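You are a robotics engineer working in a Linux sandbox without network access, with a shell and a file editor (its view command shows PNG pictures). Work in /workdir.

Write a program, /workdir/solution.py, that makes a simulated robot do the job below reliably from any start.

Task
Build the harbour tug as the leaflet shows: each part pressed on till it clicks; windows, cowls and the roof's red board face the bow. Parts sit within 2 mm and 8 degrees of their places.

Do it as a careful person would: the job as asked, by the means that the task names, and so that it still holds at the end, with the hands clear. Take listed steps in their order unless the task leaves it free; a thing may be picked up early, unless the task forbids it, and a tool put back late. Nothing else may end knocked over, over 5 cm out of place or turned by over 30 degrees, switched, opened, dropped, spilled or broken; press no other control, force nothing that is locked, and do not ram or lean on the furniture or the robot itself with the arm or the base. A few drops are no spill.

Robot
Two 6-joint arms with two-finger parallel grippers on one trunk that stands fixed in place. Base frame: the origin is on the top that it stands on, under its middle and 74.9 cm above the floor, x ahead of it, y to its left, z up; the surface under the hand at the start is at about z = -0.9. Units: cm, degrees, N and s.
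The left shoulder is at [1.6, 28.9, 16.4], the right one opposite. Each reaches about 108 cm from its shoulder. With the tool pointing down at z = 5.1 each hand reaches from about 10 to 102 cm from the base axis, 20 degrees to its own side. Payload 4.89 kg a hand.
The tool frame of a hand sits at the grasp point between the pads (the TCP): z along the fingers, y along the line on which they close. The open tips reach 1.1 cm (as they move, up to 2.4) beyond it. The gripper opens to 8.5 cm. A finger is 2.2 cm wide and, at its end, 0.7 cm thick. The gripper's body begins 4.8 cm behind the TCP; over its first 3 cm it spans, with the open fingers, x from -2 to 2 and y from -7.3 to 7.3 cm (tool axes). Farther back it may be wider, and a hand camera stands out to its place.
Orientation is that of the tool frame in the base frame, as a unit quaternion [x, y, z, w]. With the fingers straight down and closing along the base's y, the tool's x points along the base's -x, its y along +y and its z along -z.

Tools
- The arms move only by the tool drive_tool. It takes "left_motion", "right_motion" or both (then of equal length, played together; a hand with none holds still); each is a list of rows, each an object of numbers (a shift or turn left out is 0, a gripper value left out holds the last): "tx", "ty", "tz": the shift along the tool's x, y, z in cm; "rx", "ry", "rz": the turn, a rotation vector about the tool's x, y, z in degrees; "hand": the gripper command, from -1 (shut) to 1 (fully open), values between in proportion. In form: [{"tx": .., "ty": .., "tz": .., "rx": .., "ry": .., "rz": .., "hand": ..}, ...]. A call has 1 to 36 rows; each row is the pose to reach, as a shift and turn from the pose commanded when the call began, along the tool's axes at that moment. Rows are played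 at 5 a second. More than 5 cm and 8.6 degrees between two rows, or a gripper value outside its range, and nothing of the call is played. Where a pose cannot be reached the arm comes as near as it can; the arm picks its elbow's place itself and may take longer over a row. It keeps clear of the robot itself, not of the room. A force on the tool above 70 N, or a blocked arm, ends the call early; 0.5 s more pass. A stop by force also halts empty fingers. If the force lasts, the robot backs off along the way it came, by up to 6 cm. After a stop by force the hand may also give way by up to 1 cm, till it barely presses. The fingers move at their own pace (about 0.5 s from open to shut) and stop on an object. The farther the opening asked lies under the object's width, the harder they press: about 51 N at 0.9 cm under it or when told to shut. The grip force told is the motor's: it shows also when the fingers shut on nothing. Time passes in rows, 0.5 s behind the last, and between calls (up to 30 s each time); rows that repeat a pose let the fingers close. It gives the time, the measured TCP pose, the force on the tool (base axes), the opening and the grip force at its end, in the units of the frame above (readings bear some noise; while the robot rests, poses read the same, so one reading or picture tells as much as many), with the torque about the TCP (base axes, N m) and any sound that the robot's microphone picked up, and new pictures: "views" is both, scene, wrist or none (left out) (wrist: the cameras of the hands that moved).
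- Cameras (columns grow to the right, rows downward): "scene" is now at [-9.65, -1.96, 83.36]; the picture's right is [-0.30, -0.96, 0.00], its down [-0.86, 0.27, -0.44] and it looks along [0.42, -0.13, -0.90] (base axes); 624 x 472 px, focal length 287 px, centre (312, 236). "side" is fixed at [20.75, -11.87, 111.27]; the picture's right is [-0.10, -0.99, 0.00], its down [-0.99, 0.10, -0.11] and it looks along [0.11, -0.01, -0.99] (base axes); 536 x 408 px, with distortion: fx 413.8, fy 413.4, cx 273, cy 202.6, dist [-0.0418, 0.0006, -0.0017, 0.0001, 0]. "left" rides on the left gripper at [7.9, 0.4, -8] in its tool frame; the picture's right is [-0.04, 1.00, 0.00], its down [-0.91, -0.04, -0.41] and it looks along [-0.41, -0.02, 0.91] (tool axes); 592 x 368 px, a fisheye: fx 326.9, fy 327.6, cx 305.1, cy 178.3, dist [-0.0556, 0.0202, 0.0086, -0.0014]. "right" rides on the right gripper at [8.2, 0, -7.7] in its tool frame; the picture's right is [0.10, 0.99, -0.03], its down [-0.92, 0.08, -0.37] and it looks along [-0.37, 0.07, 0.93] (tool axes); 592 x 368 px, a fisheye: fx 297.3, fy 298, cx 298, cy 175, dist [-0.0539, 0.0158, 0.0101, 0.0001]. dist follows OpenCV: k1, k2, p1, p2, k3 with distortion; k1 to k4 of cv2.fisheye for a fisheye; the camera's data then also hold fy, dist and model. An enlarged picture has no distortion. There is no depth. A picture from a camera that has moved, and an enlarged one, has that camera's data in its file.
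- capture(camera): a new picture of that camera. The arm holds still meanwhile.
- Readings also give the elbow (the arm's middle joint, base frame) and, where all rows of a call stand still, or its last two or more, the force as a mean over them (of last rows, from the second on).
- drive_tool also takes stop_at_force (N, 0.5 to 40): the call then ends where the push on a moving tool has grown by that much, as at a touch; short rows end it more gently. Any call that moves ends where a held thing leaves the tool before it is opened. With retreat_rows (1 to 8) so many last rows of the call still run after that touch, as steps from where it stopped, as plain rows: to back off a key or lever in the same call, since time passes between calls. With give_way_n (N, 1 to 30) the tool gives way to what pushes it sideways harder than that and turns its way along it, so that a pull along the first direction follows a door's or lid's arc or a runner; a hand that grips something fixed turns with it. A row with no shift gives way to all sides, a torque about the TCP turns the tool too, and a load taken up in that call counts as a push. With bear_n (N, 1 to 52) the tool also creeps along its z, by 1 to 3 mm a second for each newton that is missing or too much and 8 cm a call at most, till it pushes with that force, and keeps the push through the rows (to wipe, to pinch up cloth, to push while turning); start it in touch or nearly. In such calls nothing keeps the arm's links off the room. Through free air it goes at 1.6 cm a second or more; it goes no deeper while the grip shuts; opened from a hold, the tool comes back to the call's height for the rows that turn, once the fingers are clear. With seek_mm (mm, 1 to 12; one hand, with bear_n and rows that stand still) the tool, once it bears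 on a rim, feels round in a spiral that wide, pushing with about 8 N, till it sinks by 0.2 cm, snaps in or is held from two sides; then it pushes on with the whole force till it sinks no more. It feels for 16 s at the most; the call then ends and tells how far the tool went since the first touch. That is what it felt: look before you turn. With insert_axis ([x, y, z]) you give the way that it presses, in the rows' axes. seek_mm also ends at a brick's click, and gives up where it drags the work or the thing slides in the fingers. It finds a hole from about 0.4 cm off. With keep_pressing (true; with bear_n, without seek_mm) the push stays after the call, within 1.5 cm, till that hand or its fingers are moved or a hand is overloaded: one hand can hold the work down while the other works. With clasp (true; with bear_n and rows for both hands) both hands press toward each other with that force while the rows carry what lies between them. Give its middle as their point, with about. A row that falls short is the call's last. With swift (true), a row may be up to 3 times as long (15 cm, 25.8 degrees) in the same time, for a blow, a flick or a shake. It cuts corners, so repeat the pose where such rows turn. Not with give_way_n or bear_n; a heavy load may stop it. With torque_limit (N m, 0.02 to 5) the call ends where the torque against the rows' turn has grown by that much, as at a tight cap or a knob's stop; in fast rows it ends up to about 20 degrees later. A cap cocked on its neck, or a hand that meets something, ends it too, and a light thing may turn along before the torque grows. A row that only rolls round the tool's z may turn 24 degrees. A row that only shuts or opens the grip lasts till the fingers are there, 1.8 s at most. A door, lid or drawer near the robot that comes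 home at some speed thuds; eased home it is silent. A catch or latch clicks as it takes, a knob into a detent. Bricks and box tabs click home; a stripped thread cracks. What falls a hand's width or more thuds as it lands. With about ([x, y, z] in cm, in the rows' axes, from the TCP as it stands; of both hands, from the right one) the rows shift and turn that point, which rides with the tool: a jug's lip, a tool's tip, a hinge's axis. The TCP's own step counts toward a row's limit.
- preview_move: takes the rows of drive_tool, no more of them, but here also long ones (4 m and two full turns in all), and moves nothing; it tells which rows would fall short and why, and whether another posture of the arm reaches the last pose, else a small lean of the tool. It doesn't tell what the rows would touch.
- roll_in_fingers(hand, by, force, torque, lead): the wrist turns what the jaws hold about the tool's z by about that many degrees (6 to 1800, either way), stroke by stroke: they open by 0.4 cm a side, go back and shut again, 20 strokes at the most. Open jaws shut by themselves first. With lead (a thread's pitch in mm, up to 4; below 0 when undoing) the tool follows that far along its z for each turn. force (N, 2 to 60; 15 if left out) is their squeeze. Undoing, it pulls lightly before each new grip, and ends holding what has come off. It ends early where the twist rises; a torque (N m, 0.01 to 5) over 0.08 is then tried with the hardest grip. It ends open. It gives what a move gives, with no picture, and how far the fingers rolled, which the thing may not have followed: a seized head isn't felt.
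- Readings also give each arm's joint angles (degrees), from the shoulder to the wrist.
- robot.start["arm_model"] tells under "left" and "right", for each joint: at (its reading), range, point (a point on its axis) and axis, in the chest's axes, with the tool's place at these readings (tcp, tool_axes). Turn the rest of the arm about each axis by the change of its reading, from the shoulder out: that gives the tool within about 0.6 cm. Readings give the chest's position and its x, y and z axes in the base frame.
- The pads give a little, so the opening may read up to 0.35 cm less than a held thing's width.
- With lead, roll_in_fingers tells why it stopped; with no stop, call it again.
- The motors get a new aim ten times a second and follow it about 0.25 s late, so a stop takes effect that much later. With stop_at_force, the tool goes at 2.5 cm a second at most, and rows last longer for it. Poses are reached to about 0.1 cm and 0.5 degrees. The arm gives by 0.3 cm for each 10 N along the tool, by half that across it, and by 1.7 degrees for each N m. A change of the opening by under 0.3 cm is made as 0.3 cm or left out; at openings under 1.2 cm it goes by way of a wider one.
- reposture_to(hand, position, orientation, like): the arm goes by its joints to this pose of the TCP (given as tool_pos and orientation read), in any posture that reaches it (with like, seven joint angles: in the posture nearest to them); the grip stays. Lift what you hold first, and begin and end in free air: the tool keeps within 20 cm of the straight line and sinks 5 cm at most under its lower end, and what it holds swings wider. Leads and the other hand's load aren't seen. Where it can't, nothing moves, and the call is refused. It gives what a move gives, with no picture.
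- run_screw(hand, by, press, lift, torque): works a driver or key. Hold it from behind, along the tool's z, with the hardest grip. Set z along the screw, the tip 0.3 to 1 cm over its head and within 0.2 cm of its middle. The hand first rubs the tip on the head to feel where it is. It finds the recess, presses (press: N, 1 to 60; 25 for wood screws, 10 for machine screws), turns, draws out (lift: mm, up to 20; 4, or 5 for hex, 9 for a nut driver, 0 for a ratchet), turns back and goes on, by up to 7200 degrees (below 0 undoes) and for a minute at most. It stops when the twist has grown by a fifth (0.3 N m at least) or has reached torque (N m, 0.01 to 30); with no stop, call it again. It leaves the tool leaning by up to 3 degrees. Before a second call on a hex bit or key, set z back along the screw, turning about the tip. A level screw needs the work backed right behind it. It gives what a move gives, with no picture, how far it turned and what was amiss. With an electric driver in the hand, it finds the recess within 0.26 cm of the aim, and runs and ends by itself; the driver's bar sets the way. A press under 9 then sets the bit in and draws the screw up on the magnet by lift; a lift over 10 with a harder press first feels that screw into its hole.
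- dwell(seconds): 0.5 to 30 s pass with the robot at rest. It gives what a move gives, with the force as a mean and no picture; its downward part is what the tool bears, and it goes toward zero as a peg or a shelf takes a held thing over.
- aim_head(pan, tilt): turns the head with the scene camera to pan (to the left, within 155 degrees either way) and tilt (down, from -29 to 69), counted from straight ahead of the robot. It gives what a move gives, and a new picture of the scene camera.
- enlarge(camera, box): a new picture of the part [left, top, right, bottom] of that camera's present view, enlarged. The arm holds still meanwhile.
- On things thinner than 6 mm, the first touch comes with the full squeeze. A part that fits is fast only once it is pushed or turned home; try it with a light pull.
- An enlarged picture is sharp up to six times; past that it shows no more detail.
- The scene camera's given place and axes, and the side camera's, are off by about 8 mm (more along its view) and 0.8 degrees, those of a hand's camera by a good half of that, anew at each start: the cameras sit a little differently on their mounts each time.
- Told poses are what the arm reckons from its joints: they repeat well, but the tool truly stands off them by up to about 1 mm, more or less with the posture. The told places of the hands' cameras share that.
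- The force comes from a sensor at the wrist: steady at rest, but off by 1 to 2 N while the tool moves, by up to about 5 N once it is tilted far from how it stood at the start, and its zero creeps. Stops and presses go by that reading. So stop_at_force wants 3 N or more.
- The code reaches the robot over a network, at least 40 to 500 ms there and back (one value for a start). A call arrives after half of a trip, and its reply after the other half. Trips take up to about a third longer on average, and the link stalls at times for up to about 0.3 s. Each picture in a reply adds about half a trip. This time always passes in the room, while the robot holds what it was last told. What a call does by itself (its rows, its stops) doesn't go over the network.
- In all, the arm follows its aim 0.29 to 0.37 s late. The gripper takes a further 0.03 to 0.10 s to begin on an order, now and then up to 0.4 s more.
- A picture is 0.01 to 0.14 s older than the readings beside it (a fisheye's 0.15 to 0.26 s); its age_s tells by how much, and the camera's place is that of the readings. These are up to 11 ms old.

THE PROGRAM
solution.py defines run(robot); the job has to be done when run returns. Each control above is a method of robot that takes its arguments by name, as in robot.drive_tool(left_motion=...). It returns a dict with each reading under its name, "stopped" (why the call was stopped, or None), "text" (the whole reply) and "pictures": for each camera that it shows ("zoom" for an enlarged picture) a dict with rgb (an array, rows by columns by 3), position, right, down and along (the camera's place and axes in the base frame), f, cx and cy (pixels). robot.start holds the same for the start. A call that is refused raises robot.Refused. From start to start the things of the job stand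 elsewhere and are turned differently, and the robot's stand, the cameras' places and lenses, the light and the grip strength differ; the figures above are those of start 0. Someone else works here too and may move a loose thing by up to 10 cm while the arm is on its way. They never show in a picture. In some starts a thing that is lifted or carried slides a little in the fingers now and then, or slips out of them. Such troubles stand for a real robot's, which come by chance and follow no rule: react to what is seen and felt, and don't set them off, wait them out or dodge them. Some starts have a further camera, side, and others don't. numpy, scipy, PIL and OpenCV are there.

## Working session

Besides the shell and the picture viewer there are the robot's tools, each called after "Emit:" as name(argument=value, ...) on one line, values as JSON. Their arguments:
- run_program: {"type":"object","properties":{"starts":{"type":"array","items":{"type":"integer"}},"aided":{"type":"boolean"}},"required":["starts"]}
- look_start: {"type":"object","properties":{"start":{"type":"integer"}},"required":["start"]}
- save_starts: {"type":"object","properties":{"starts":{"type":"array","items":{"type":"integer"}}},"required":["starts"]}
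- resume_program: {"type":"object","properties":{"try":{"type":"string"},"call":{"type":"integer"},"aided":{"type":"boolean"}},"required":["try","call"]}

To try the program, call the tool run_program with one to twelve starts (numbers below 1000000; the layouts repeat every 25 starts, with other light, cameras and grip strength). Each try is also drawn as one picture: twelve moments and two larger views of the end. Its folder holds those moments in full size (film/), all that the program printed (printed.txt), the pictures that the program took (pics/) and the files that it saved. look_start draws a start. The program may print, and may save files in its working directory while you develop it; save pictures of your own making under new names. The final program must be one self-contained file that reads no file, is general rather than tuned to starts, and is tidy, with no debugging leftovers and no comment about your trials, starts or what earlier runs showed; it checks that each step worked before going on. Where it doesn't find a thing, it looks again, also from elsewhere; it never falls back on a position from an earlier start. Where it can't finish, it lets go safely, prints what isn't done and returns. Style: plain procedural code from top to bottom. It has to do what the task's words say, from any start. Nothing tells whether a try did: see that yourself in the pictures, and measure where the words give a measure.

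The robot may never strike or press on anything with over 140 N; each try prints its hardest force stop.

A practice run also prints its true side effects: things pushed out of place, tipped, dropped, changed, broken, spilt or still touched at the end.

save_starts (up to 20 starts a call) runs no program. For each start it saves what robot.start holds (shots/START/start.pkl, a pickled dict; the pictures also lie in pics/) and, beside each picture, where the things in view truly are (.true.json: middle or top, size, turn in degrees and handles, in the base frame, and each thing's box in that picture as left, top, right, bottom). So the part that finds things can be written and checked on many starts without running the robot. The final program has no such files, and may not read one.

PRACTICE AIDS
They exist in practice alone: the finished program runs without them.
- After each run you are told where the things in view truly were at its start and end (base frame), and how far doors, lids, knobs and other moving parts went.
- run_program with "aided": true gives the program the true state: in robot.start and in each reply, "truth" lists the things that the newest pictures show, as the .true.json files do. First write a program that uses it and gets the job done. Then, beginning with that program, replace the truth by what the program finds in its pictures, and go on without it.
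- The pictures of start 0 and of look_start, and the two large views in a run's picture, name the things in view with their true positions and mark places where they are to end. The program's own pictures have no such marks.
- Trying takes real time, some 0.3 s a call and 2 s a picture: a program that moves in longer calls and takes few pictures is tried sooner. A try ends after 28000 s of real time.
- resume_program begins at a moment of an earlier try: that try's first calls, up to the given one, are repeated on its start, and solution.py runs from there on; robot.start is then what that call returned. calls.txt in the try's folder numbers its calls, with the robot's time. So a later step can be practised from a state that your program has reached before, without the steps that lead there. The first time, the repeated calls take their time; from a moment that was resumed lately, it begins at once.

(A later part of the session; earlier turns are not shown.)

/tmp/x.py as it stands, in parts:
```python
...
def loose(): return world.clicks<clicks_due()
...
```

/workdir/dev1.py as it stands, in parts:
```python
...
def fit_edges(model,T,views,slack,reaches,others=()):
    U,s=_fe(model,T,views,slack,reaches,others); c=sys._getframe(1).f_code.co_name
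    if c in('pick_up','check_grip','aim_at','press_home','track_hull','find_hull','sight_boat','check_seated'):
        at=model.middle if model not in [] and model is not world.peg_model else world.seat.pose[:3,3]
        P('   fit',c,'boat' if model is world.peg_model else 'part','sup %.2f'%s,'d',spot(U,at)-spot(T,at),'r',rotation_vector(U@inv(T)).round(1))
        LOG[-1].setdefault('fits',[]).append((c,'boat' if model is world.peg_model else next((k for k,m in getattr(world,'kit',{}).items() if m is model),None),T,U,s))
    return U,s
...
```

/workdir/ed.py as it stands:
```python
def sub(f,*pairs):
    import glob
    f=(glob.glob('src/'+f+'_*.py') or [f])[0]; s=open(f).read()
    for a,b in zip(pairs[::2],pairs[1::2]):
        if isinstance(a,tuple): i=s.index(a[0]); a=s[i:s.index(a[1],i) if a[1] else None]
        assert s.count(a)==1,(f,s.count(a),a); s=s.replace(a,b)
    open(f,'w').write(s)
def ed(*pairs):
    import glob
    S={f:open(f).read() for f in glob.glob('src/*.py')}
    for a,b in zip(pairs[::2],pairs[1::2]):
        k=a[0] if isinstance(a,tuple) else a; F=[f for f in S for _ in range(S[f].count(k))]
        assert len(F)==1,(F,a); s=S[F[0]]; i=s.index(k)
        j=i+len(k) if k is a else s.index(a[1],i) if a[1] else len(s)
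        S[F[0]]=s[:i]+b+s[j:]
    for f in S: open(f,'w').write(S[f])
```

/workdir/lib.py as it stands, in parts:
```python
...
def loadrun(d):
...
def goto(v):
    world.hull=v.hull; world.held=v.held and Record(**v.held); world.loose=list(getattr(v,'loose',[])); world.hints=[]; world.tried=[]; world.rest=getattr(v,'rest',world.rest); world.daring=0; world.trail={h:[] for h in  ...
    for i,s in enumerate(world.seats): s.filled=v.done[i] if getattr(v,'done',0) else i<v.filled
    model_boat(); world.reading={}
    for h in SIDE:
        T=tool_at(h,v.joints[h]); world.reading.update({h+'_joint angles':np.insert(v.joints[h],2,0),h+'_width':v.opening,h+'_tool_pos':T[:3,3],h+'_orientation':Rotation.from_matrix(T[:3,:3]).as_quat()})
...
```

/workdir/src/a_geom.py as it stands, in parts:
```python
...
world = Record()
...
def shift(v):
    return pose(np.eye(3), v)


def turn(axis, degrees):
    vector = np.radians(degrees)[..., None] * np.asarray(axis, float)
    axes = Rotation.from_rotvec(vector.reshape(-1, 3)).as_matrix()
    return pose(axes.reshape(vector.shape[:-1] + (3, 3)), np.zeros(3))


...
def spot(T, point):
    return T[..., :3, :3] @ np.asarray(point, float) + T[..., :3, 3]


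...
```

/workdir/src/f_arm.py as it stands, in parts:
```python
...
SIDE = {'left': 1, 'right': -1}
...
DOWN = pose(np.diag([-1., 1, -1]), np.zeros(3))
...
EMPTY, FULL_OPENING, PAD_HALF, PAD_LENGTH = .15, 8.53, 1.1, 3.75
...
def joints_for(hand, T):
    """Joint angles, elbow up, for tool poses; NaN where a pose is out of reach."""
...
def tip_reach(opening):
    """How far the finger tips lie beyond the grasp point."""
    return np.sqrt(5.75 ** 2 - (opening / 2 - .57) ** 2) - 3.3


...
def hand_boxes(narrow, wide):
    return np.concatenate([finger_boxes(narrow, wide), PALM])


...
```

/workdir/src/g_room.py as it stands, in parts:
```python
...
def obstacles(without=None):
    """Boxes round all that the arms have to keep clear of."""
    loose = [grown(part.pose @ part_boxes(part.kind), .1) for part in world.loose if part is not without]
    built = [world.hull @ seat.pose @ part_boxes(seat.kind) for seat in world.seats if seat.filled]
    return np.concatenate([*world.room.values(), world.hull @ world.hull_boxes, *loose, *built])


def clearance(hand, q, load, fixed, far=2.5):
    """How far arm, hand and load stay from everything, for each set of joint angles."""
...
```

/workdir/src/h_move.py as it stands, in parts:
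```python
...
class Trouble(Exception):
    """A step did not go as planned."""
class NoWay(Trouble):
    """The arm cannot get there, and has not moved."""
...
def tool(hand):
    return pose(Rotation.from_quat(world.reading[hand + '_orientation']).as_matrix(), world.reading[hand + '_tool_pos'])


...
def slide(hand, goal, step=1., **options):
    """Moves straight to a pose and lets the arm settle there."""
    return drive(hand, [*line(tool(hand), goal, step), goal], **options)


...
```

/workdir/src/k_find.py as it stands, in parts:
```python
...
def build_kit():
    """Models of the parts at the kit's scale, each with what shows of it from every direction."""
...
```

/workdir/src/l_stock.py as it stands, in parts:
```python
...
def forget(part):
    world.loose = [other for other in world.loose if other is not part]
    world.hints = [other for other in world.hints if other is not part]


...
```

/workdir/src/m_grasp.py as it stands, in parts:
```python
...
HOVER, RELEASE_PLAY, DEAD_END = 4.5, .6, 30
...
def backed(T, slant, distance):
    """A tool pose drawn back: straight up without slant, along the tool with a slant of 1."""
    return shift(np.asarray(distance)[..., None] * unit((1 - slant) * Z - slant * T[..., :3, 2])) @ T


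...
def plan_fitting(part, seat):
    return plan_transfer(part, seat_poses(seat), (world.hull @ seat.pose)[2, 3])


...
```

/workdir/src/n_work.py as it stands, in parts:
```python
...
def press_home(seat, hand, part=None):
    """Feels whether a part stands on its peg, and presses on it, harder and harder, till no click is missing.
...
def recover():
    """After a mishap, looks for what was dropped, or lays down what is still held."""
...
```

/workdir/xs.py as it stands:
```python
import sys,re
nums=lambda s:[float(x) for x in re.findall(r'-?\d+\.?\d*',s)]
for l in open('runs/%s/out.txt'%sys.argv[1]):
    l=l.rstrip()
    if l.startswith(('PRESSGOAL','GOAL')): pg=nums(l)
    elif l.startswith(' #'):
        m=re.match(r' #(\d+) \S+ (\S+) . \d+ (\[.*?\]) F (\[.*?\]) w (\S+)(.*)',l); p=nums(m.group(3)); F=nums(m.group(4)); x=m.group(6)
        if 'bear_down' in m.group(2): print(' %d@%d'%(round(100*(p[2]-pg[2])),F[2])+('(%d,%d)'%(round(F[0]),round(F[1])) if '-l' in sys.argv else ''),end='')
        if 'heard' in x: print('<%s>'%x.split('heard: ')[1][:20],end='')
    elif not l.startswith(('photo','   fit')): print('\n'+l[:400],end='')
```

```bash
cd /workdir; python xs.py 029_start100 -l | grep -vE "^(INSPECT|PLAN|HULL)" | cut -c1-230
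```

```text
--- round 0
FEEL cowl 0 3@4(-1,0) 1@9(-2,-2) 0@15(-2,2) 0@19(-1,2) 0@24(-1,3) -1@30(-3,2) 3@5(-1,-1)
FEEL crown 0 -2@4(-1,-1) -3@14(-1,-2) -4@19(-2,-1) -4@24(-2,0) -5@30(-3,2) -5@35(-4,3) -6@40(-2,3) -7@51(-4,2) -2@7(-1,0)
FEEL crown 0.1 -1@4(-1,-1) -4@40(-6,2)<snap> 0@7(-4,1)
=====SEAT 19 beacon call 33 cpu 4
!! TROUBLE drive the beacon slipped out of the fingers
SCAN [ 33.98 -29.92   0.  ] [] HINTS []
SURVEY 1 [('beaco', 26, -67, 54)]
TOUCH 0.57 [ 0.01 -0.09] [ 31.56 -19.77] 67@5(0,2) 68@0(1,2)
TOUCH 0.67 [0.03 0.06] [ 31.55 -19.72] 22@3(3,1) 24@-1(4,1)
TOUCH 0.22 [ 0.01 -0.09] [ 31.53 -19.8 ] 16@5(-1,0) 13@15(0,0) 12@21(-1,0) 2@24(-2,-1)<snap> 5@5(1,-3)
FEEL beacon 0 0@6(-1,0) 0@13(0,-2) -1@20(-1,-1) -2@26(-2,1)<pop> -1@5(-1,0)
--- round 1
FEEL crown 0.1 1@6(-2,0) -1@25(-2,0) -2@28(-3,-2) -2@28(-3,-2) -2@28(-2,1) -2@28(-3,1) -1@26(-2,1) -2@27(-1,0) -2@28(-3,4) -2@28(-3,1) 1@3(-1,0)
FEEL crown 0.1 1@5(-2,0) -3@41(-5,0) -3@45(-4,1) -3@46(-4,1) -3@43(-3,3) -3@45(-4,1) -3@43(-3,0) -3@43(-1,0) -3@43(-3,0) -3@43(-3,0) 1@6(-2,-3)
FEEL crown 0.1 0@4(-1,0) -4@39(-3,3)<snap> 1@6(-2,0)
FEEL beacon 0 0@3(0,0) 0@13(0,-1) -1@19(-1,0) -2@26(-2,1)<pop> 0@5(-1,0)
--- round 2
FEEL cowl 0 6@5(-1,0) 5@10(0,0) 3@15(0,-2) 3@20(-1,-1) 2@25(-2,0) 2@30(-3,2) 6@4(-1,0)
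FEEL crown 0 0@5(-2,-2) -1@14(-1,-2) -2@19(-2,0) -2@26(-3,1) -3@30(-3,2) -4@34(-2,2) -4@41(-3,3) -5@50(-4,2) 0@6(-1,0)
FEEL crown 0.1 -1@4(-1,-1) -5@39(-5,0) -5@43(-3,0) -5@43(-3,0) -5@44(-3,3) -5@44(-5,4) -5@46(-3,1) -5@46(-3,0) -5@46(-3,4) -5@46(-5,4) -1@6(-1,0)
FEEL crown 0.1 0@5(-2,-3) -4@41(-6,1) -4@44(-6,2) -4@45(-4,1) -4@46(-4,5)<snap> 0@6(-1,0)
FEEL beacon 0 1@5(-1,-1) 0@15(0,-1) 0@18(-1,-1) 0@24(-1,0)<pop> 1@5(-1,-3)
--- round 3
FEEL crown 0.1 -2@5(1,-1) -5@27(-3,1) -5@28(-2,1) -5@28(-2,1) -5@27(-2,1) -5@27(-2,1) -5@27(-2,1) -5@28(-2,1) -5@27(-2,1) -5@28(-2,1) -2@6(-1,0)
FEEL crown 0.1 -1@4(-1,0) -4@42(-5,5)<snap> 0@6(-1,0)
FEEL beacon 0 0@5(-1,0) -1@14(0,-1) -1@19(-1,-1)<pop> 0@5(-1,0)
--- round 4
FEEL cowl 0 3@5(-1,0) 2@10(0,0) 2@14(-1,-2) 1@19(-1,-1) 1@24(-2,0) 0@29(0,1) 3@3(-1,0)
FEEL crown 0 2@5(2,-2) 1@16(1,-2) 0@20(0,-1) 0@25(-1,0) -1@29(1,0) -1@34(0,1) -2@41(-1,3) -5@50(-2,5) -1@8(0,1)
FEEL crown 0.1 0@4(0,-1) -4@39(-4,0) -4@44(-4,1) -4@44(-2,0) -4@43(-2,0) -4@44(-5,1) -4@43(-2,0) -4@43(0,0) -4@43(-2,0) -4@44(-2,0) 0@6(-1,-1)
FEEL crown 0.1 -1@8(-1,0) -4@40(-4,1) -4@45(-5,1) -4@45(-3,0) -4@45(-2,3) -4@43(-5,4) -4@43(-2,0) -4@45(-2,0) -4@45(-2,3) -4@45(-2,3) -1@5(0,-1)
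FEEL crown 0.1 0@6(-1,0) -3@41(-5,4) -3@45(-3,0) -3@45(-3,0) -3@45(-2,3) -3@45(-2,4) -3@45(-3,1) -3@45(-2,1) -3@45(-3,4) -3@45(-2,4) 1@6(-1,0)
STUCK
--- round 5
FEEL crown 0.1 0@4(0,-1) -2@25(-2,0) -3@28(-2,-2) -3@28(-2,0) -3@27(-2,0) -3@28(-2,0) -3@28(-2,0) -3@28(-2,1) -3@28(-2,3) -3@27(-4,4) 0@4(0,-1)
FEEL crown 0.1 0@5(1,0) -4@41(-5,2) -4@42(-3,1) -4@45(-3,2) -4@45(-3,5) -4@46(-6,6) -4@45(-6,3) -4@45(-3,2) -4@45(-3,5) -4@46(-6,6) 0@6(-1,1)
FEEL crown 0.1 -1@5(0,0) -4@41(-4,5)<snap> 0@6(-3,1)
FEEL beacon 0 -1@5(0,0) -1@14(1,1) -2@19(0,0)<pop> -2@5(0,0)
--- round 6
FEEL cowl 0 4@5(-1,1) 3@10(1,1) 3@14(0,-1) 2@20(-1,0) 3@24(-2,1) 3@29(0,2) 6@6(0,0)
FEEL crown 0 0@5(0,0) -1@14(0,1) -3@21(-1,0) -3@25(-2,1) -3@30(-2,2) -3@35(-3,3)<snap> 1@5(-1,-1)
FEEL beacon 0 1@5(0,0) 1@13(0,-2) 0@20(0,-1) -1@26(-1,1)<pop> 0@5(-1,0)
--- round 7
FEEL crown 0.1 -1@5(0,0) -4@27(-2,1) -3@27(-2,-2) -4@27(-2,1) -4@27(-2,1) -4@29(-3,1) -4@27(-2,1) -4@29(-3,2) -4@27(-2,1) -4@27(-2,1) -1@5(0,-1)
FEEL crown 0.1 0@5(0,0) -4@40(-4,1) -4@45(-5,2) -4@44(-2,1) -4@45(-2,4) -4@45(-4,2) -4@44(-2,1) -4@44(-2,1) -4@45(-2,4) -4@45(-2,4) 0@5(0,0)
FEEL crown 0.1 -1@5(0,0) -4@40(-4,0) -4@45(-5,2) -4@45(-2,1) -4@45(-2,3) -4@46(-4,4) -4@45(-5,2) -4@45(-2,1) -4@45(-2,3) -4@43(-4,4) 0@6(-3,0)
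FEEL crown 0.1 1@5(2,-1) -3@40(-4,1) -3@45(-2,1) -3@45(-2,1) -3@45(-2,4) -3@45(-5,2) -3@43(-4,1) -3@43(-2,0) -3@45(-2,4) -3@45(-2,3) 1@6(0,0)
STUCK
```

```bash
cd /workdir && export OMP_NUM_THREADS=1 && cat > /tmp/e.py <<'EOF'
import sys; sys.path.insert(0,'/workdir')
from ed import ed
ed(('def pick_up(part, plan','    world.tried +='),'''def take_hold(part, plan):
    """Takes a last look at a part from just above, and grasps it. Gives the tool's pose there, and that from which it came."""
    hand, model = plan.hand, world.kit[part.kind]
    height = plan.depth if plan.slant else HOVER
''',
'''        raise Trouble(f'the fingers did not close on the {part.kind}')
''','''        raise Trouble(f'the fingers did not close on the {part.kind}')
    return goal, backed(goal, plan.slant, height)


def pick_up(part, plan, is_seated=False):
    """Grasps a part and lifts it; off its seat, only with a light pull."""
    hand, (goal, above) = plan.hand, take_hold(part, plan)
''',
"    if not slide(hand, backed(goal, plan.slant, height), .6):","    if not slide(hand, above, .6):",
('def clicks_due(','    for has_tracked in (False, True):\n        hand, T = hover'),'''def press_home(seat, hand, due, part=None):
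    """Feels whether a part stands on its peg, and presses on it, harder and harder, till the count of clicks that is due.

    Gives the height at which the part then stands over its seat.
    """
    model = world.kit[seat.kind]
''',
('def press_again(','def recover('),'''def ease_up(seat):
    """Lifts a fitted part by a hair, so that a joint that has come loose under it can click anew."""
    part, seat.filled = loose_part(seat.kind, world.hull @ seat.pose), False
    try:
        plan = plan_fitting(part, seat)
        if not plan:
            raise NoWay(f'the {seat.kind} cannot be grasped')
        goal, _ = take_hold(part, plan)
        slide(plan.hand, shift(.3 * Z) @ goal, .06, stop_at_force=7)
        slide(plan.hand, shift(.12 * Z) @ goal, .06)
        forget(let_go())
    finally:
        seat.filled = True


def clicks_due():
    """How many clicks it takes, from the beginning, for all the fitted parts to be fast."""
    return world.pops + sum(seat.filled for seat in world.seats)


def mend(latest, hand):
    """Where a fitted part was heard to come loose, presses on the parts again, from the latest one outward, till it clicks.

    A push far from the middle of the deckhouse or the roof can lever them loose, so they come first and last.
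    """
    fitted = {seat.kind: seat for seat in world.seats if seat.filled}
    column = [fitted[kind] for kind in ('crown', 'smokestack', 'deckhouse') if kind in fitted][:1]
    bases = column + [fitted['roof']] + column if 'roof' in fitted else column
    others = sorted((seat for seat in world.seats if seat.filled), key=lambda seat: norm(seat.pose - latest.pose))
    for seat in bases + others[:1] + bases + others[1:] + bases:
        try:
            if world.clicks < clicks_due():
                press_home(seat, hand, clicks_due())
            if world.clicks < clicks_due():
                ease_up(seat)
                press_home(seat, hand, clicks_due())
        except Trouble:
            continue
    world.missing_clicks += max(clicks_due() - world.clicks, 0)
    world.clicks = clicks_due()


''',
"press_home(seat, hand, part)) > .35","press_home(seat, hand, clicks + 1, part)) > .35",
('def let_go(','    world.held = None\n    world.loose.append'),'''def loose_part(kind, T):
    return Record(kind=kind, pose=T, middle=spot(T, world.kit[kind].middle), belief=1, merit=0, checked=False)


def let_go(slant=1):
    """Opens the fingers a little and draws back. The part is then loose where it was held."""
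    held, T = world.held, tool(world.held.hand)
    part = loose_part(held.kind, T @ held.pose)
''')
EOF
python /tmp/e.py; sed -i "s/if c in('pick_up',/if c in('take_hold',/" dev1.py; echo "wrap('ease_up',lambda seat:P('EASE',seat.kind))" >> dev1.py
cat > t37.py <<'EOF'
from lib import *
V=loadrun('runs/024_start100'); build_kit(); goto(V[-2])
for s in world.seats: s.filled=True
world.loose=[]; seat=world.seats[16]; home=world.hull@seat.pose; model=world.kit['roof']
top=model.skin[np.abs(model.skin)[:,:2].max(1)<1,2].max()*Z; print(top)
for width in(2.3,2.6,3):
  for lean in(20,30,40):
    T=home@shift(top)@turn(Y,lean)@shift(-PAD_HALF*X)@shift(tip_reach(width)*Z)@turn(Z,[0,180])@DOWN
    print(width,lean,[[clearance(h,joints_for(h,shift(u*Z)@T),hand_boxes(width,width),obstacles(),.4).round(2).tolist() for u in(.4,2.5,4.5)] for h in SIDE])
EOF
python t37.py
```

```text
[0.    0.    1.082]
2.3 20 [[[0.4, 0.4], [0.12, 0.12], [-0.57, -0.57]], [[0.4, 0.4], [0.12, 0.12], [-0.57, -0.57]]]
2.3 30 [[[0.4, 0.4], [0.4, 0.4], [-0.44, -0.44]], [[0.4, 0.4], [0.4, 0.4], [-0.44, -0.44]]]
2.3 40 [[[-2.86, -2.86], [-2.92, -2.92], [-2.92, -2.92]], [[0.4, 0.4], [0.4, 0.4], [-0.12, -0.12]]]
2.6 20 [[[0.4, 0.4], [0.12, 0.12], [-0.47, -0.47]], [[0.4, 0.4], [0.12, 0.12], [-0.47, -0.47]]]
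2.6 30 [[[0.4, 0.4], [0.4, 0.4], [-0.44, -0.44]], [[0.4, 0.4], [0.4, 0.4], [-0.44, -0.44]]]
2.6 40 [[[-2.84, -2.84], [-2.89, -2.89], [-2.89, -2.89]], [[0.4, 0.4], [0.4, 0.4], [-0.12, -0.12]]]
3 20 [[[0.4, 0.4], [0.12, 0.12], [-0.27, -0.27]], [[0.4, 0.4], [0.12, 0.12], [-0.27, -0.27]]]
3 30 [[[0.4, 0.4], [0.4, 0.4], [-0.27, -0.27]], [[0.4, 0.4], [0.4, 0.4], [-0.27, -0.27]]]
3 40 [[[-2.83, -2.83], [-2.83, -2.83], [-2.83, -2.83]], [[0.4, 0.4], [0.4, 0.4], [-0.12, -0.12]]]
```

```bash
cd /workdir && wc -l src/*.py && cat src/n_work.py
```

```text
    84 src/a_geom.py
    46 src/b_shapes.py
    88 src/c_kit.py
    55 src/d_model.py
   104 src/e_edges.py
   163 src/f_arm.py
    66 src/g_room.py
   218 src/h_move.py
   239 src/i_look.py
   162 src/j_colour.py
   246 src/k_find.py
   114 src/l_stock.py
   213 src/m_grasp.py
   394 src/n_work.py
  2192 total
# ---------------------------------------------------------------- handling the parts

ON_PEG = .38
PRESS_FORCES = (15, 20, 25, 30, 35, 41, 51)
PRESS_ASIDE = {'deckhouse': -1.18, 'cowl': -.9}
PROBES = np.array(list(product(np.linspace(-.5, .5, 41), np.linspace(-.35, .35, 29), [0])))


def approach(hand, goal, slow):
    """Moves straight to a pose, the last stretch slowly, and tells whether nothing was touched on the way."""
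    way = tool(hand)[:3, 3] - goal[:3, 3]
    near = shift(min(slow, norm(way)) * unit(way)) @ goal
    return drive(hand, [*line(tool(hand), near, .45), *line(near, goal, .12), goal], stop_at_force=4)


def bear_down(hand, newtons, anchor):
    """Pushes straight down with a force. Under load the arm gives outward; this keeps the tool over an anchor pose."""
    outward = unit((anchor[:3, 3] - (BASE_X, SIDE[hand] * BASE_Y, 0)) * (1, 1, 0))
    give = .0052 * spot(turn(Z, SIDE[hand] * 16), outward)
    for _ in range(3):
        back = .7 * (anchor - tool(hand))[:3, 3] * (1, 1, 0) - give * (newtons - force(hand)[2])
        drive(hand, shift(np.outer((.5, 1, 1), back)) @ tool(hand), bear_n=float(np.clip(newtons, 1, 52)),
              insert_axis=(-tool(hand)[2, :3]).tolist())
        if force(hand)[2] > .85 * newtons - 1.5:
            break


def sight_boat(view, cover):
    """The hull's pose as a close picture shows it, and the support for it."""
    return fit_edges(world.peg_model, world.hull, [view], (.12, .12, .04, 1e-4, 1e-4, .003), (.35, .13),
                     hand_cover(view) + cover + [(world.body_model, world.hull)])


def loose_part(kind, T):
    return Record(kind=kind, pose=T, middle=spot(T, world.kit[kind].middle), belief=1, merit=0, checked=False)


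def let_go(slant=1):
    """Opens the fingers a little and draws back. The part is then loose where it was held."""
    held, T = world.held, tool(world.held.hand)
    part = loose_part(held.kind, T @ held.pose)
    world.held = None
    world.loose.append(part)
    drive(held.hand, [T], max(held.width, opening(held.hand)) + RELEASE_PLAY)
    slide(held.hand, backed(T, slant, held.depth), .6)
    return part


def take_hold(part, plan):
    """Takes a last look at a part from just above, and grasps it. Gives the tool's pose there, and that from which it came."""
    hand, model = plan.hand, world.kit[part.kind]
    height = plan.depth if plan.slant else HOVER
    world.tried += [(hand, plan.source @ plan.grasp), (hand, plan.target @ plan.grasp)]
    use(hand)
    travel(hand, joints_for(hand, backed(plan.source @ plan.grasp, plan.slant, height)), plan.width + plan.play)
    view = photograph(hand, part.middle, model.radius + 1)
    seen, support = fit_edges(model, part.pose, [view], (.15, .15, .04, .01, .01, .03), (.4, .2, .12),
                              hand_cover(view) + boat_cover())
    if 0 < support < .42 or apart(spot(seen, model.middle), part.middle) > .6:
        raise Trouble(f'the {part.kind} is no longer where it was')
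    source = seen @ inv(part.pose) @ plan.source
    goal = source @ plan.grasp
    has_touched = not approach(hand, goal, .8)
    if not is_at(hand, goal, .27):
        slide(hand, backed(goal, plan.slant, height))
        raise Trouble(f'something is in the way of grasping the {part.kind}')
    if has_touched:
        slide(hand, shift(.1 * Z) @ tool(hand))
    drive(hand, [tool(hand)] * 2, 0)
    off = (inv(tool(hand)) @ goal)[:3, 3] * (1, 0, 1)
    world.held = Record(hand=hand, kind=part.kind, pose=shift(off) @ inv(plan.grasp), width=plan.width, depth=plan.depth, source=source)
    forget(part)
    if not EMPTY < opening(hand) < plan.width + .9:
        let_go(plan.slant)
        raise Trouble(f'the fingers did not close on the {part.kind}')
    return goal, backed(goal, plan.slant, height)


def pick_up(part, plan, is_seated=False):
    """Grasps a part and lifts it; off its seat, only with a light pull."""
    hand, (goal, above) = plan.hand, take_hold(part, plan)
    if is_seated and not any(slide(hand, shift(Z) @ goal, .08, stop_at_force=3) for _ in range(2)):
        slide(hand, goal, .1)
        let_go()
        raise Fast(f'the {part.kind} holds on its peg')
    if not slide(hand, above, .6):
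        raise Trouble(f'the {part.kind} could not be lifted')


def carry_to(places):
    """Takes the held part to just above that one of the places where it can best be let go, and gives that place."""
    held = world.held
    grasp = Record(pose=inv(held.pose), width=held.width, depth=held.depth)
    costs = stance_costs(held.hand, held.kind, shift(.15 * Z) @ places, grasp, RELEASE_PLAY, [0, 1], obstacles())
    if not np.isfinite(costs.min()):
        raise NoWay(f'the {held.kind} cannot be set down there as it is held')
    place = places[costs.argmin()]
    travel(held.hand, joints_for(held.hand, shift(HOVER * Z) @ place @ grasp.pose))
    return place


def lay_down(place):
    """Lowers the held part until something touches, and lets it go."""
    hand, goal = world.held.hand, place @ inv(world.held.pose)
    travel(hand, joints_for(hand, shift(HOVER * Z) @ goal))
    corners = carry(place, world.kit[world.held.kind].corners)
    drop = (corners[:, 2] - floor_height(corners)).min()
    approach(hand, shift(-(drop + .2) * Z) @ goal, 1.2)
    slide(hand, shift(.08 * Z) @ tool(hand))
    let_go()


def check_grip(view):
    """Corrects where the held part is believed to sit between the fingers."""
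    held, model = world.held, world.kit[world.held.kind]
    own, fingers = Record(**{**vars(view), 'pose': inv(view.tool) @ view.pose}), [(hand_cover(view)[0][0], np.eye(4))]
    kept, support = fit_edges(model, held.pose, [own], (.05, .02, .05, .01, .02, .01), (.2, .1), fingers)
    slid, slid_support = fit_edges(model, held.pose, [own], (.4, .02, .4, .01, .15, .01), (.9, .5, .2, .1), fingers)
    if abs(opening(held.hand) + .1 - held.width) > .25 or max(support, slid_support) < .4:
        raise Trouble(f'the {held.kind} does not sit well between the fingers')
    if slid_support > max(support + .15, .55):
        held.pose = slid
    else:
        middle = spot(held.pose, model.middle)
        across = unit(np.cross(Y, middle - own.pose[:3, 3]))
        held.pose = shift(across * (across @ (spot(kept, model.middle) - middle))) @ held.pose


def aim_at(seat, home):
    """Takes the held part over its seat, looks at both, and gives the pose in which the part is home."""
    hand, radius = world.held.hand, max(world.kit[seat.kind].radius + 3, 7)
    travel(hand, joints_for(hand, shift(HOVER * Z) @ home @ inv(world.held.pose)))
    for has_tracked in (False, True):
        view = photograph(hand, home[:3, 3] + (HOVER / 2 + .5) * Z, radius)
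        check_grip(view)
        hull, support = sight_boat(view, [])
        seen = hull @ inv(world.hull) @ home
        is_near = norm((seen - home)[:3, 3]) < .3
        if support > .45 and is_near or has_tracked:
            return seen if support > .6 and is_near else home
        track_hull(hand)
        home = carry_to(seat_poses(seat))


def touch_down(hand, goal, start):
    """Lowers the held part from a height over its goal till it bears, and gives the tool's place there."""
    over = [shift(height * Z) @ goal for height in np.arange(PEG + .35, start + .01, .45)[::-1]]
    lift = shift(max(over[0][2, 3] - tool(hand)[2, 3], 0) * Z) @ tool(hand)
    if drive(hand, [lift, lift, *over, over[-1]], stop_at_force=8):
        unloaded = force(hand)[2]
        if not drive(hand, shift(np.outer(np.arange(PEG + .35, -.4, -.1), Z)) @ goal, stop_at_force=4):
            bear_down(hand, unloaded + 5, tool(hand))
        place = tool(hand)[:3, 3]
        if force(hand)[2] > unloaded + 2.5:
            bear_down(hand, unloaded + 1.5, tool(hand))
        if place[2] > goal[2, 3] - .3:
            return place
    slide(hand, shift(HOVER * Z) @ goal, .6)
    raise Trouble(f'the peg for the {world.held.kind} is not where it seemed to be')


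def next_probe(offsets, misses):
    """The offset that most likely finds the peg, given the misses so far. A lower miss was on the peg's chamfer."""
    odds = 1 / (1 + np.square(PROBES / (.2, .14, 1)).sum(1)) ** 3
    top = np.median(misses[:, 2].tolist() + [PEG + .06])
    for miss in misses:
        near = np.exp(-(apart(offsets, miss) / .11) ** 4)
        odds *= 1.02 - near if miss[2] > top - .06 else .04 + np.exp(-np.square(apart(offsets, miss) / .05 - 2))
    return offsets[((cdist(offsets, offsets) < .06) @ odds).argmax()]


def set_on_peg(home):
    """Lowers the held part onto its peg. Where it lands on top of the peg, it is lifted and tried a little to the side."""
    hand, goal, tries = world.held.hand, home @ inv(world.held.pose), np.zeros((0, 3))
    closing = unit(goal[:3, 1] * (1, 1, 0))
    offsets = PROBES @ np.array([np.cross(closing, Z), closing, Z])
    while len(tries) < 22:
        place = touch_down(hand, shift(next_probe(offsets, tries)) @ goal, PEG + .35 if len(tries) else HOVER)
        tries = np.vstack([tries, place - goal[:3, 3]])
        lowest = tries[tries[:, 2].argmin()]
        if lowest[2] < max(ON_PEG, min(tries[:, 2].max() - .28, PEG)):
            if lowest[2] < tries[-1, 2]:
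                touch_down(hand, shift(lowest * (1, 1, 0)) @ goal, PEG + .35)
            return
    slide(hand, shift(HOVER * Z) @ goal, .6)
    raise Trouble(f'the {world.held.kind} did not go on its peg')


def hover_to_press(seat, first_hand, part=None):
    """Brings the finger tips over the part on a seat. Gives the hand, and its pose when they touch the part at home.

    The fingers are shut and upright, except on a roof that bears the mast: there they lean away and straddle the beacon.
    """
    model, aside = world.kit[seat.kind], PRESS_ASIDE.get(seat.kind, 0) * world.scale * X
    top = aside + model.skin[np.abs(model.skin - aside)[:, :2].max(1) < 1, 2].max() * Z
    home, stances, width, tips = world.hull @ seat.pose, [], 0, shift(top)
    if seat.kind == 'roof' and any(other.filled and other.kind == 'mast' for other in world.seats):
        width, tips = 2.5, tips @ turn(Y, 30) @ shift(-PAD_HALF * X)
    step = 180 if seat.kind in PRESS_ASIDE or width else 90 if KIT[seat.kind][2] else 30
    T = home @ tips @ shift(tip_reach(width) * Z) @ turn(Z, np.arange(0, 360, step)) @ DOWN
    load, fixed = hand_boxes(width, width), np.concatenate([obstacles(part), home @ part_boxes(seat.kind)])
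    for hand in SIDE:
        gaps = np.min([clearance(hand, joints_for(hand, shift(up * Z) @ T), load, fixed, .4) for up in (.4, 2.5, HOVER)], 0)
        costs = np.abs(joints_for(hand, T) - joints(hand)).max(1) / 100 - 10 * gaps + 2 * (hand != first_hand)
        stances += [(cost, hand, U) for cost, U in zip(costs[gaps > .1], T[gaps > .1])]
    if not stances:
        raise NoWay(f'the {seat.kind} cannot be reached from above')
    _, hand, T = min(stances, key=lambda stance: stance[0])
    use(hand)
    travel(hand, joints_for(hand, shift(3 * Z) @ T), width)
    return hand, T


def press_home(seat, hand, due, part=None):
    """Feels whether a part stands on its peg, and presses on it, harder and harder, till the count of clicks that is due.

    Gives the height at which the part then stands over its seat.
    """
    model = world.kit[seat.kind]
    for has_tracked in (False, True):
        hand, T = hover_to_press(seat, hand, part)
        standing = shift(.15 * Z) @ world.hull @ seat.pose
        view = photograph(hand, spot(standing, model.middle), model.radius + 3)
        hull, support = sight_boat(view, [] if seat.filled else [(model, standing)])
        moved = (hull @ inv(world.hull) @ standing - standing)[:3, 3] * (1, 1, 0)
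        if support > .5 and norm(moved) < .15 or has_tracked:
            break
        track_hull(hand)
    if not approach(hand, shift(-.45 * Z) @ T, 1.4):
        anchor = tool(hand)
        bear_down(hand, 4, anchor)
        for newtons in PRESS_FORCES:
            if world.clicks < due and tool(hand)[2, 3] - T[2, 3] < ON_PEG + .08:
                bear_down(hand, newtons, anchor)
        bear_down(hand, 4, anchor)
    height = tool(hand)[2, 3] - T[2, 3]
    slide(hand, shift(HOVER * Z) @ T)
    return height


def ease_up(seat):
    """Lifts a fitted part by a hair, so that a joint that has come loose under it can click anew."""
    part, seat.filled = loose_part(seat.kind, world.hull @ seat.pose), False
    try:
        plan = plan_fitting(part, seat)
        if not plan:
            raise NoWay(f'the {seat.kind} cannot be grasped')
        goal, _ = take_hold(part, plan)
        slide(plan.hand, shift(.3 * Z) @ goal, .06, stop_at_force=7)
        slide(plan.hand, shift(.12 * Z) @ goal, .06)
        forget(let_go())
    finally:
        seat.filled = True


def clicks_due():
    """How many clicks it takes, from the beginning, for all the fitted parts to be fast."""
    return world.pops + sum(seat.filled for seat in world.seats)


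def mend(latest, hand):
    """Where a fitted part was heard to come loose, presses on the parts again, from the latest one outward, till it clicks.

    A push far from the middle of the deckhouse or the roof can lever them loose, so they come first and last.
    """
    fitted = {seat.kind: seat for seat in world.seats if seat.filled}
    column = [fitted[kind] for kind in ('crown', 'smokestack', 'deckhouse') if kind in fitted][:1]
    bases = column + [fitted['roof']] + column if 'roof' in fitted else column
    others = sorted((seat for seat in world.seats if seat.filled), key=lambda seat: norm(seat.pose - latest.pose))
    for seat in bases + others[:1] + bases + others[1:] + bases:
        try:
            if world.clicks < clicks_due():
                press_home(seat, hand, clicks_due())
            if world.clicks < clicks_due():
                ease_up(seat)
                press_home(seat, hand, clicks_due())
        except Trouble:
            continue
    world.missing_clicks += max(clicks_due() - world.clicks, 0)
    world.clicks = clicks_due()


def recover():
    """After a mishap, looks for what was dropped, or lays down what is still held."""
    held, dropped, world.dropped = world.held, world.dropped, None
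    if dropped:
        T, world.hints = tool(dropped.hand), []
        slide(dropped.hand, shift(2 * Z) @ T)
        scan(T[:3, 3] * (1, 1, 0))
    if not held:
        return
    model = world.kit[held.kind]
    base = np.r_[spot(held.source, model.middle)[:2], carry(held.source, model.corners)[:, 2].min() - 1]
    places = [shift(point) @ turn(Z, yaw) @ shift(-base) @ held.source
              for point in free_spots(held.kind, base, None) for yaw in range(0, 360, 30)]
    lay_down(carry_to(np.array(places)))


def relay(part, seat):
    """Lays a part down in a better place and way. If need be, the arm beside it makes room for the other one."""
    near = nearer_hand(part.middle)
    plan = plan_detour(part, seat, False) or plan_detour(part, seat, True)
    is_cramped = not plan
    if is_cramped:
        park(near, part.middle)
        plan = plan_detour(part, seat, False) or plan_detour(part, seat, True)
    if plan:
        pick_up(part, plan)
        lay_down(plan.target)
    if is_cramped:
        park(near)
    if not plan:
        world.daring += .7
        raise (Trouble if world.daring < 2.5 else GiveUp)(f'there is no way to grasp the {seat.kind}')


def fill(seat):
    """Fits a part to a seat. One that cannot be taken there in one grasp is first laid down in a better way."""
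    presses, clicks, is_in_doubt = 0, world.clicks, False
    world.tried, world.daring = [], 0
    for _ in range(16):
        try:
            recover()
            if is_in_doubt:
                scan(spot(world.hull, seat.pose[:3, 3]))
            part, is_in_doubt = locate(seat), False
            hand, is_seated = nearer_hand(part.middle), is_on_seat(part, seat)
            if presses > 1 or not is_seated:
                plan, presses = plan_fitting(part, seat), 0
                if not plan:
                    relay(part, seat)
                    continue
                pick_up(part, plan, is_seated)
                clicks = world.clicks
                set_on_peg(aim_at(seat, plan.target))
                part, hand = let_go(), plan.hand
            presses += 1
            if abs(press_home(seat, hand, clicks + 1, part)) > .35 or world.clicks <= clicks:
                raise Trouble(f'the {seat.kind} has not clicked home')
            forget(part)
            seat.filled = True
            model_boat()
            return mend(seat, hand)
        except Fast:
            world.clicks = max(world.clicks, clicks + 1)
        except Trouble as trouble:
            print(f'Trying again: {trouble}.')
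            is_in_doubt = world.held is not None
    raise GiveUp(f'the {seat.kind} could not be fitted')


# ---------------------------------------------------------------- the job

def start_up(robot):
    """Finds the hull, from it the bench, and the true places of the cameras. Till then, the arms keep well away from all."""
    vars(world).update(robot=robot, reading=robot.start, clicks=0, pops=0, missing_clicks=0, daring=0, held=None, dropped=None, loose=[], hints=[],
                       seats=[], rest={}, trail={hand: [] for hand in SIDE}, grey={}, tints=dict(TINTS), scale=.98, hull=shift((32, 0, 4)) @ turn(Z, -90))
    world.mount = {hand: inv(tool(hand)) @ camera_pose(robot.start['pictures'][hand]) for hand in SIDE}
    world.mount_error = {hand: np.eye(4) for hand in SIDE}
    world.room = {'bench': shift((30, 0, 4)) @ bench_boxes(12), 'clutter': box([(0, -70, -2)], [(70, 70, 9)]),
                  'leaflet': leaflet_boxes(np.array([49., 40, 0]), np.array([49., -42, 0]))}
    model_boat()
    draw_back()
    world.hull = find_hull('left')
    place_bench()
    for hand in SIDE:
        park(hand)
    calibrate()
    place_bench()
    build_kit()
    world.seats = list_seats()


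def place_bench():
    bench = world.bench = shift(world.hull[:3, 3]) @ turn(Z, np.degrees(np.arctan(world.hull[1, 1] / world.hull[0, 1])))
    world.room.update(bench=bench @ bench_boxes(0), clutter=bench @ box([(-30, 42, -5)], [(40, 80, 4)]),
                      leaflet=bench @ leaflet_boxes(np.array([20., 28, -5]), np.array([20., -29, -5])))


def run(robot):
    try:
        start_up(robot)
        survey(0)
        for seat in world.seats:
            fill(seat)
        print('All parts are on, but one that came loose has not clicked home again.' if world.missing_clicks else 'The tug is built.')
    except (GiveUp, Trouble, robot.Refused) as reason:
        missing = [seat.kind for seat in world.seats if not seat.filled]
        print(f'Not finished: {reason}. Not fitted: {", ".join(missing) or "all parts"}.')
    for step in (recover, lambda: use('left'), lambda: use('right')):
        try:
            step()
        except (Trouble, robot.Refused) as reason:
            print(f'The hands could not be cleared: {reason}.')
```

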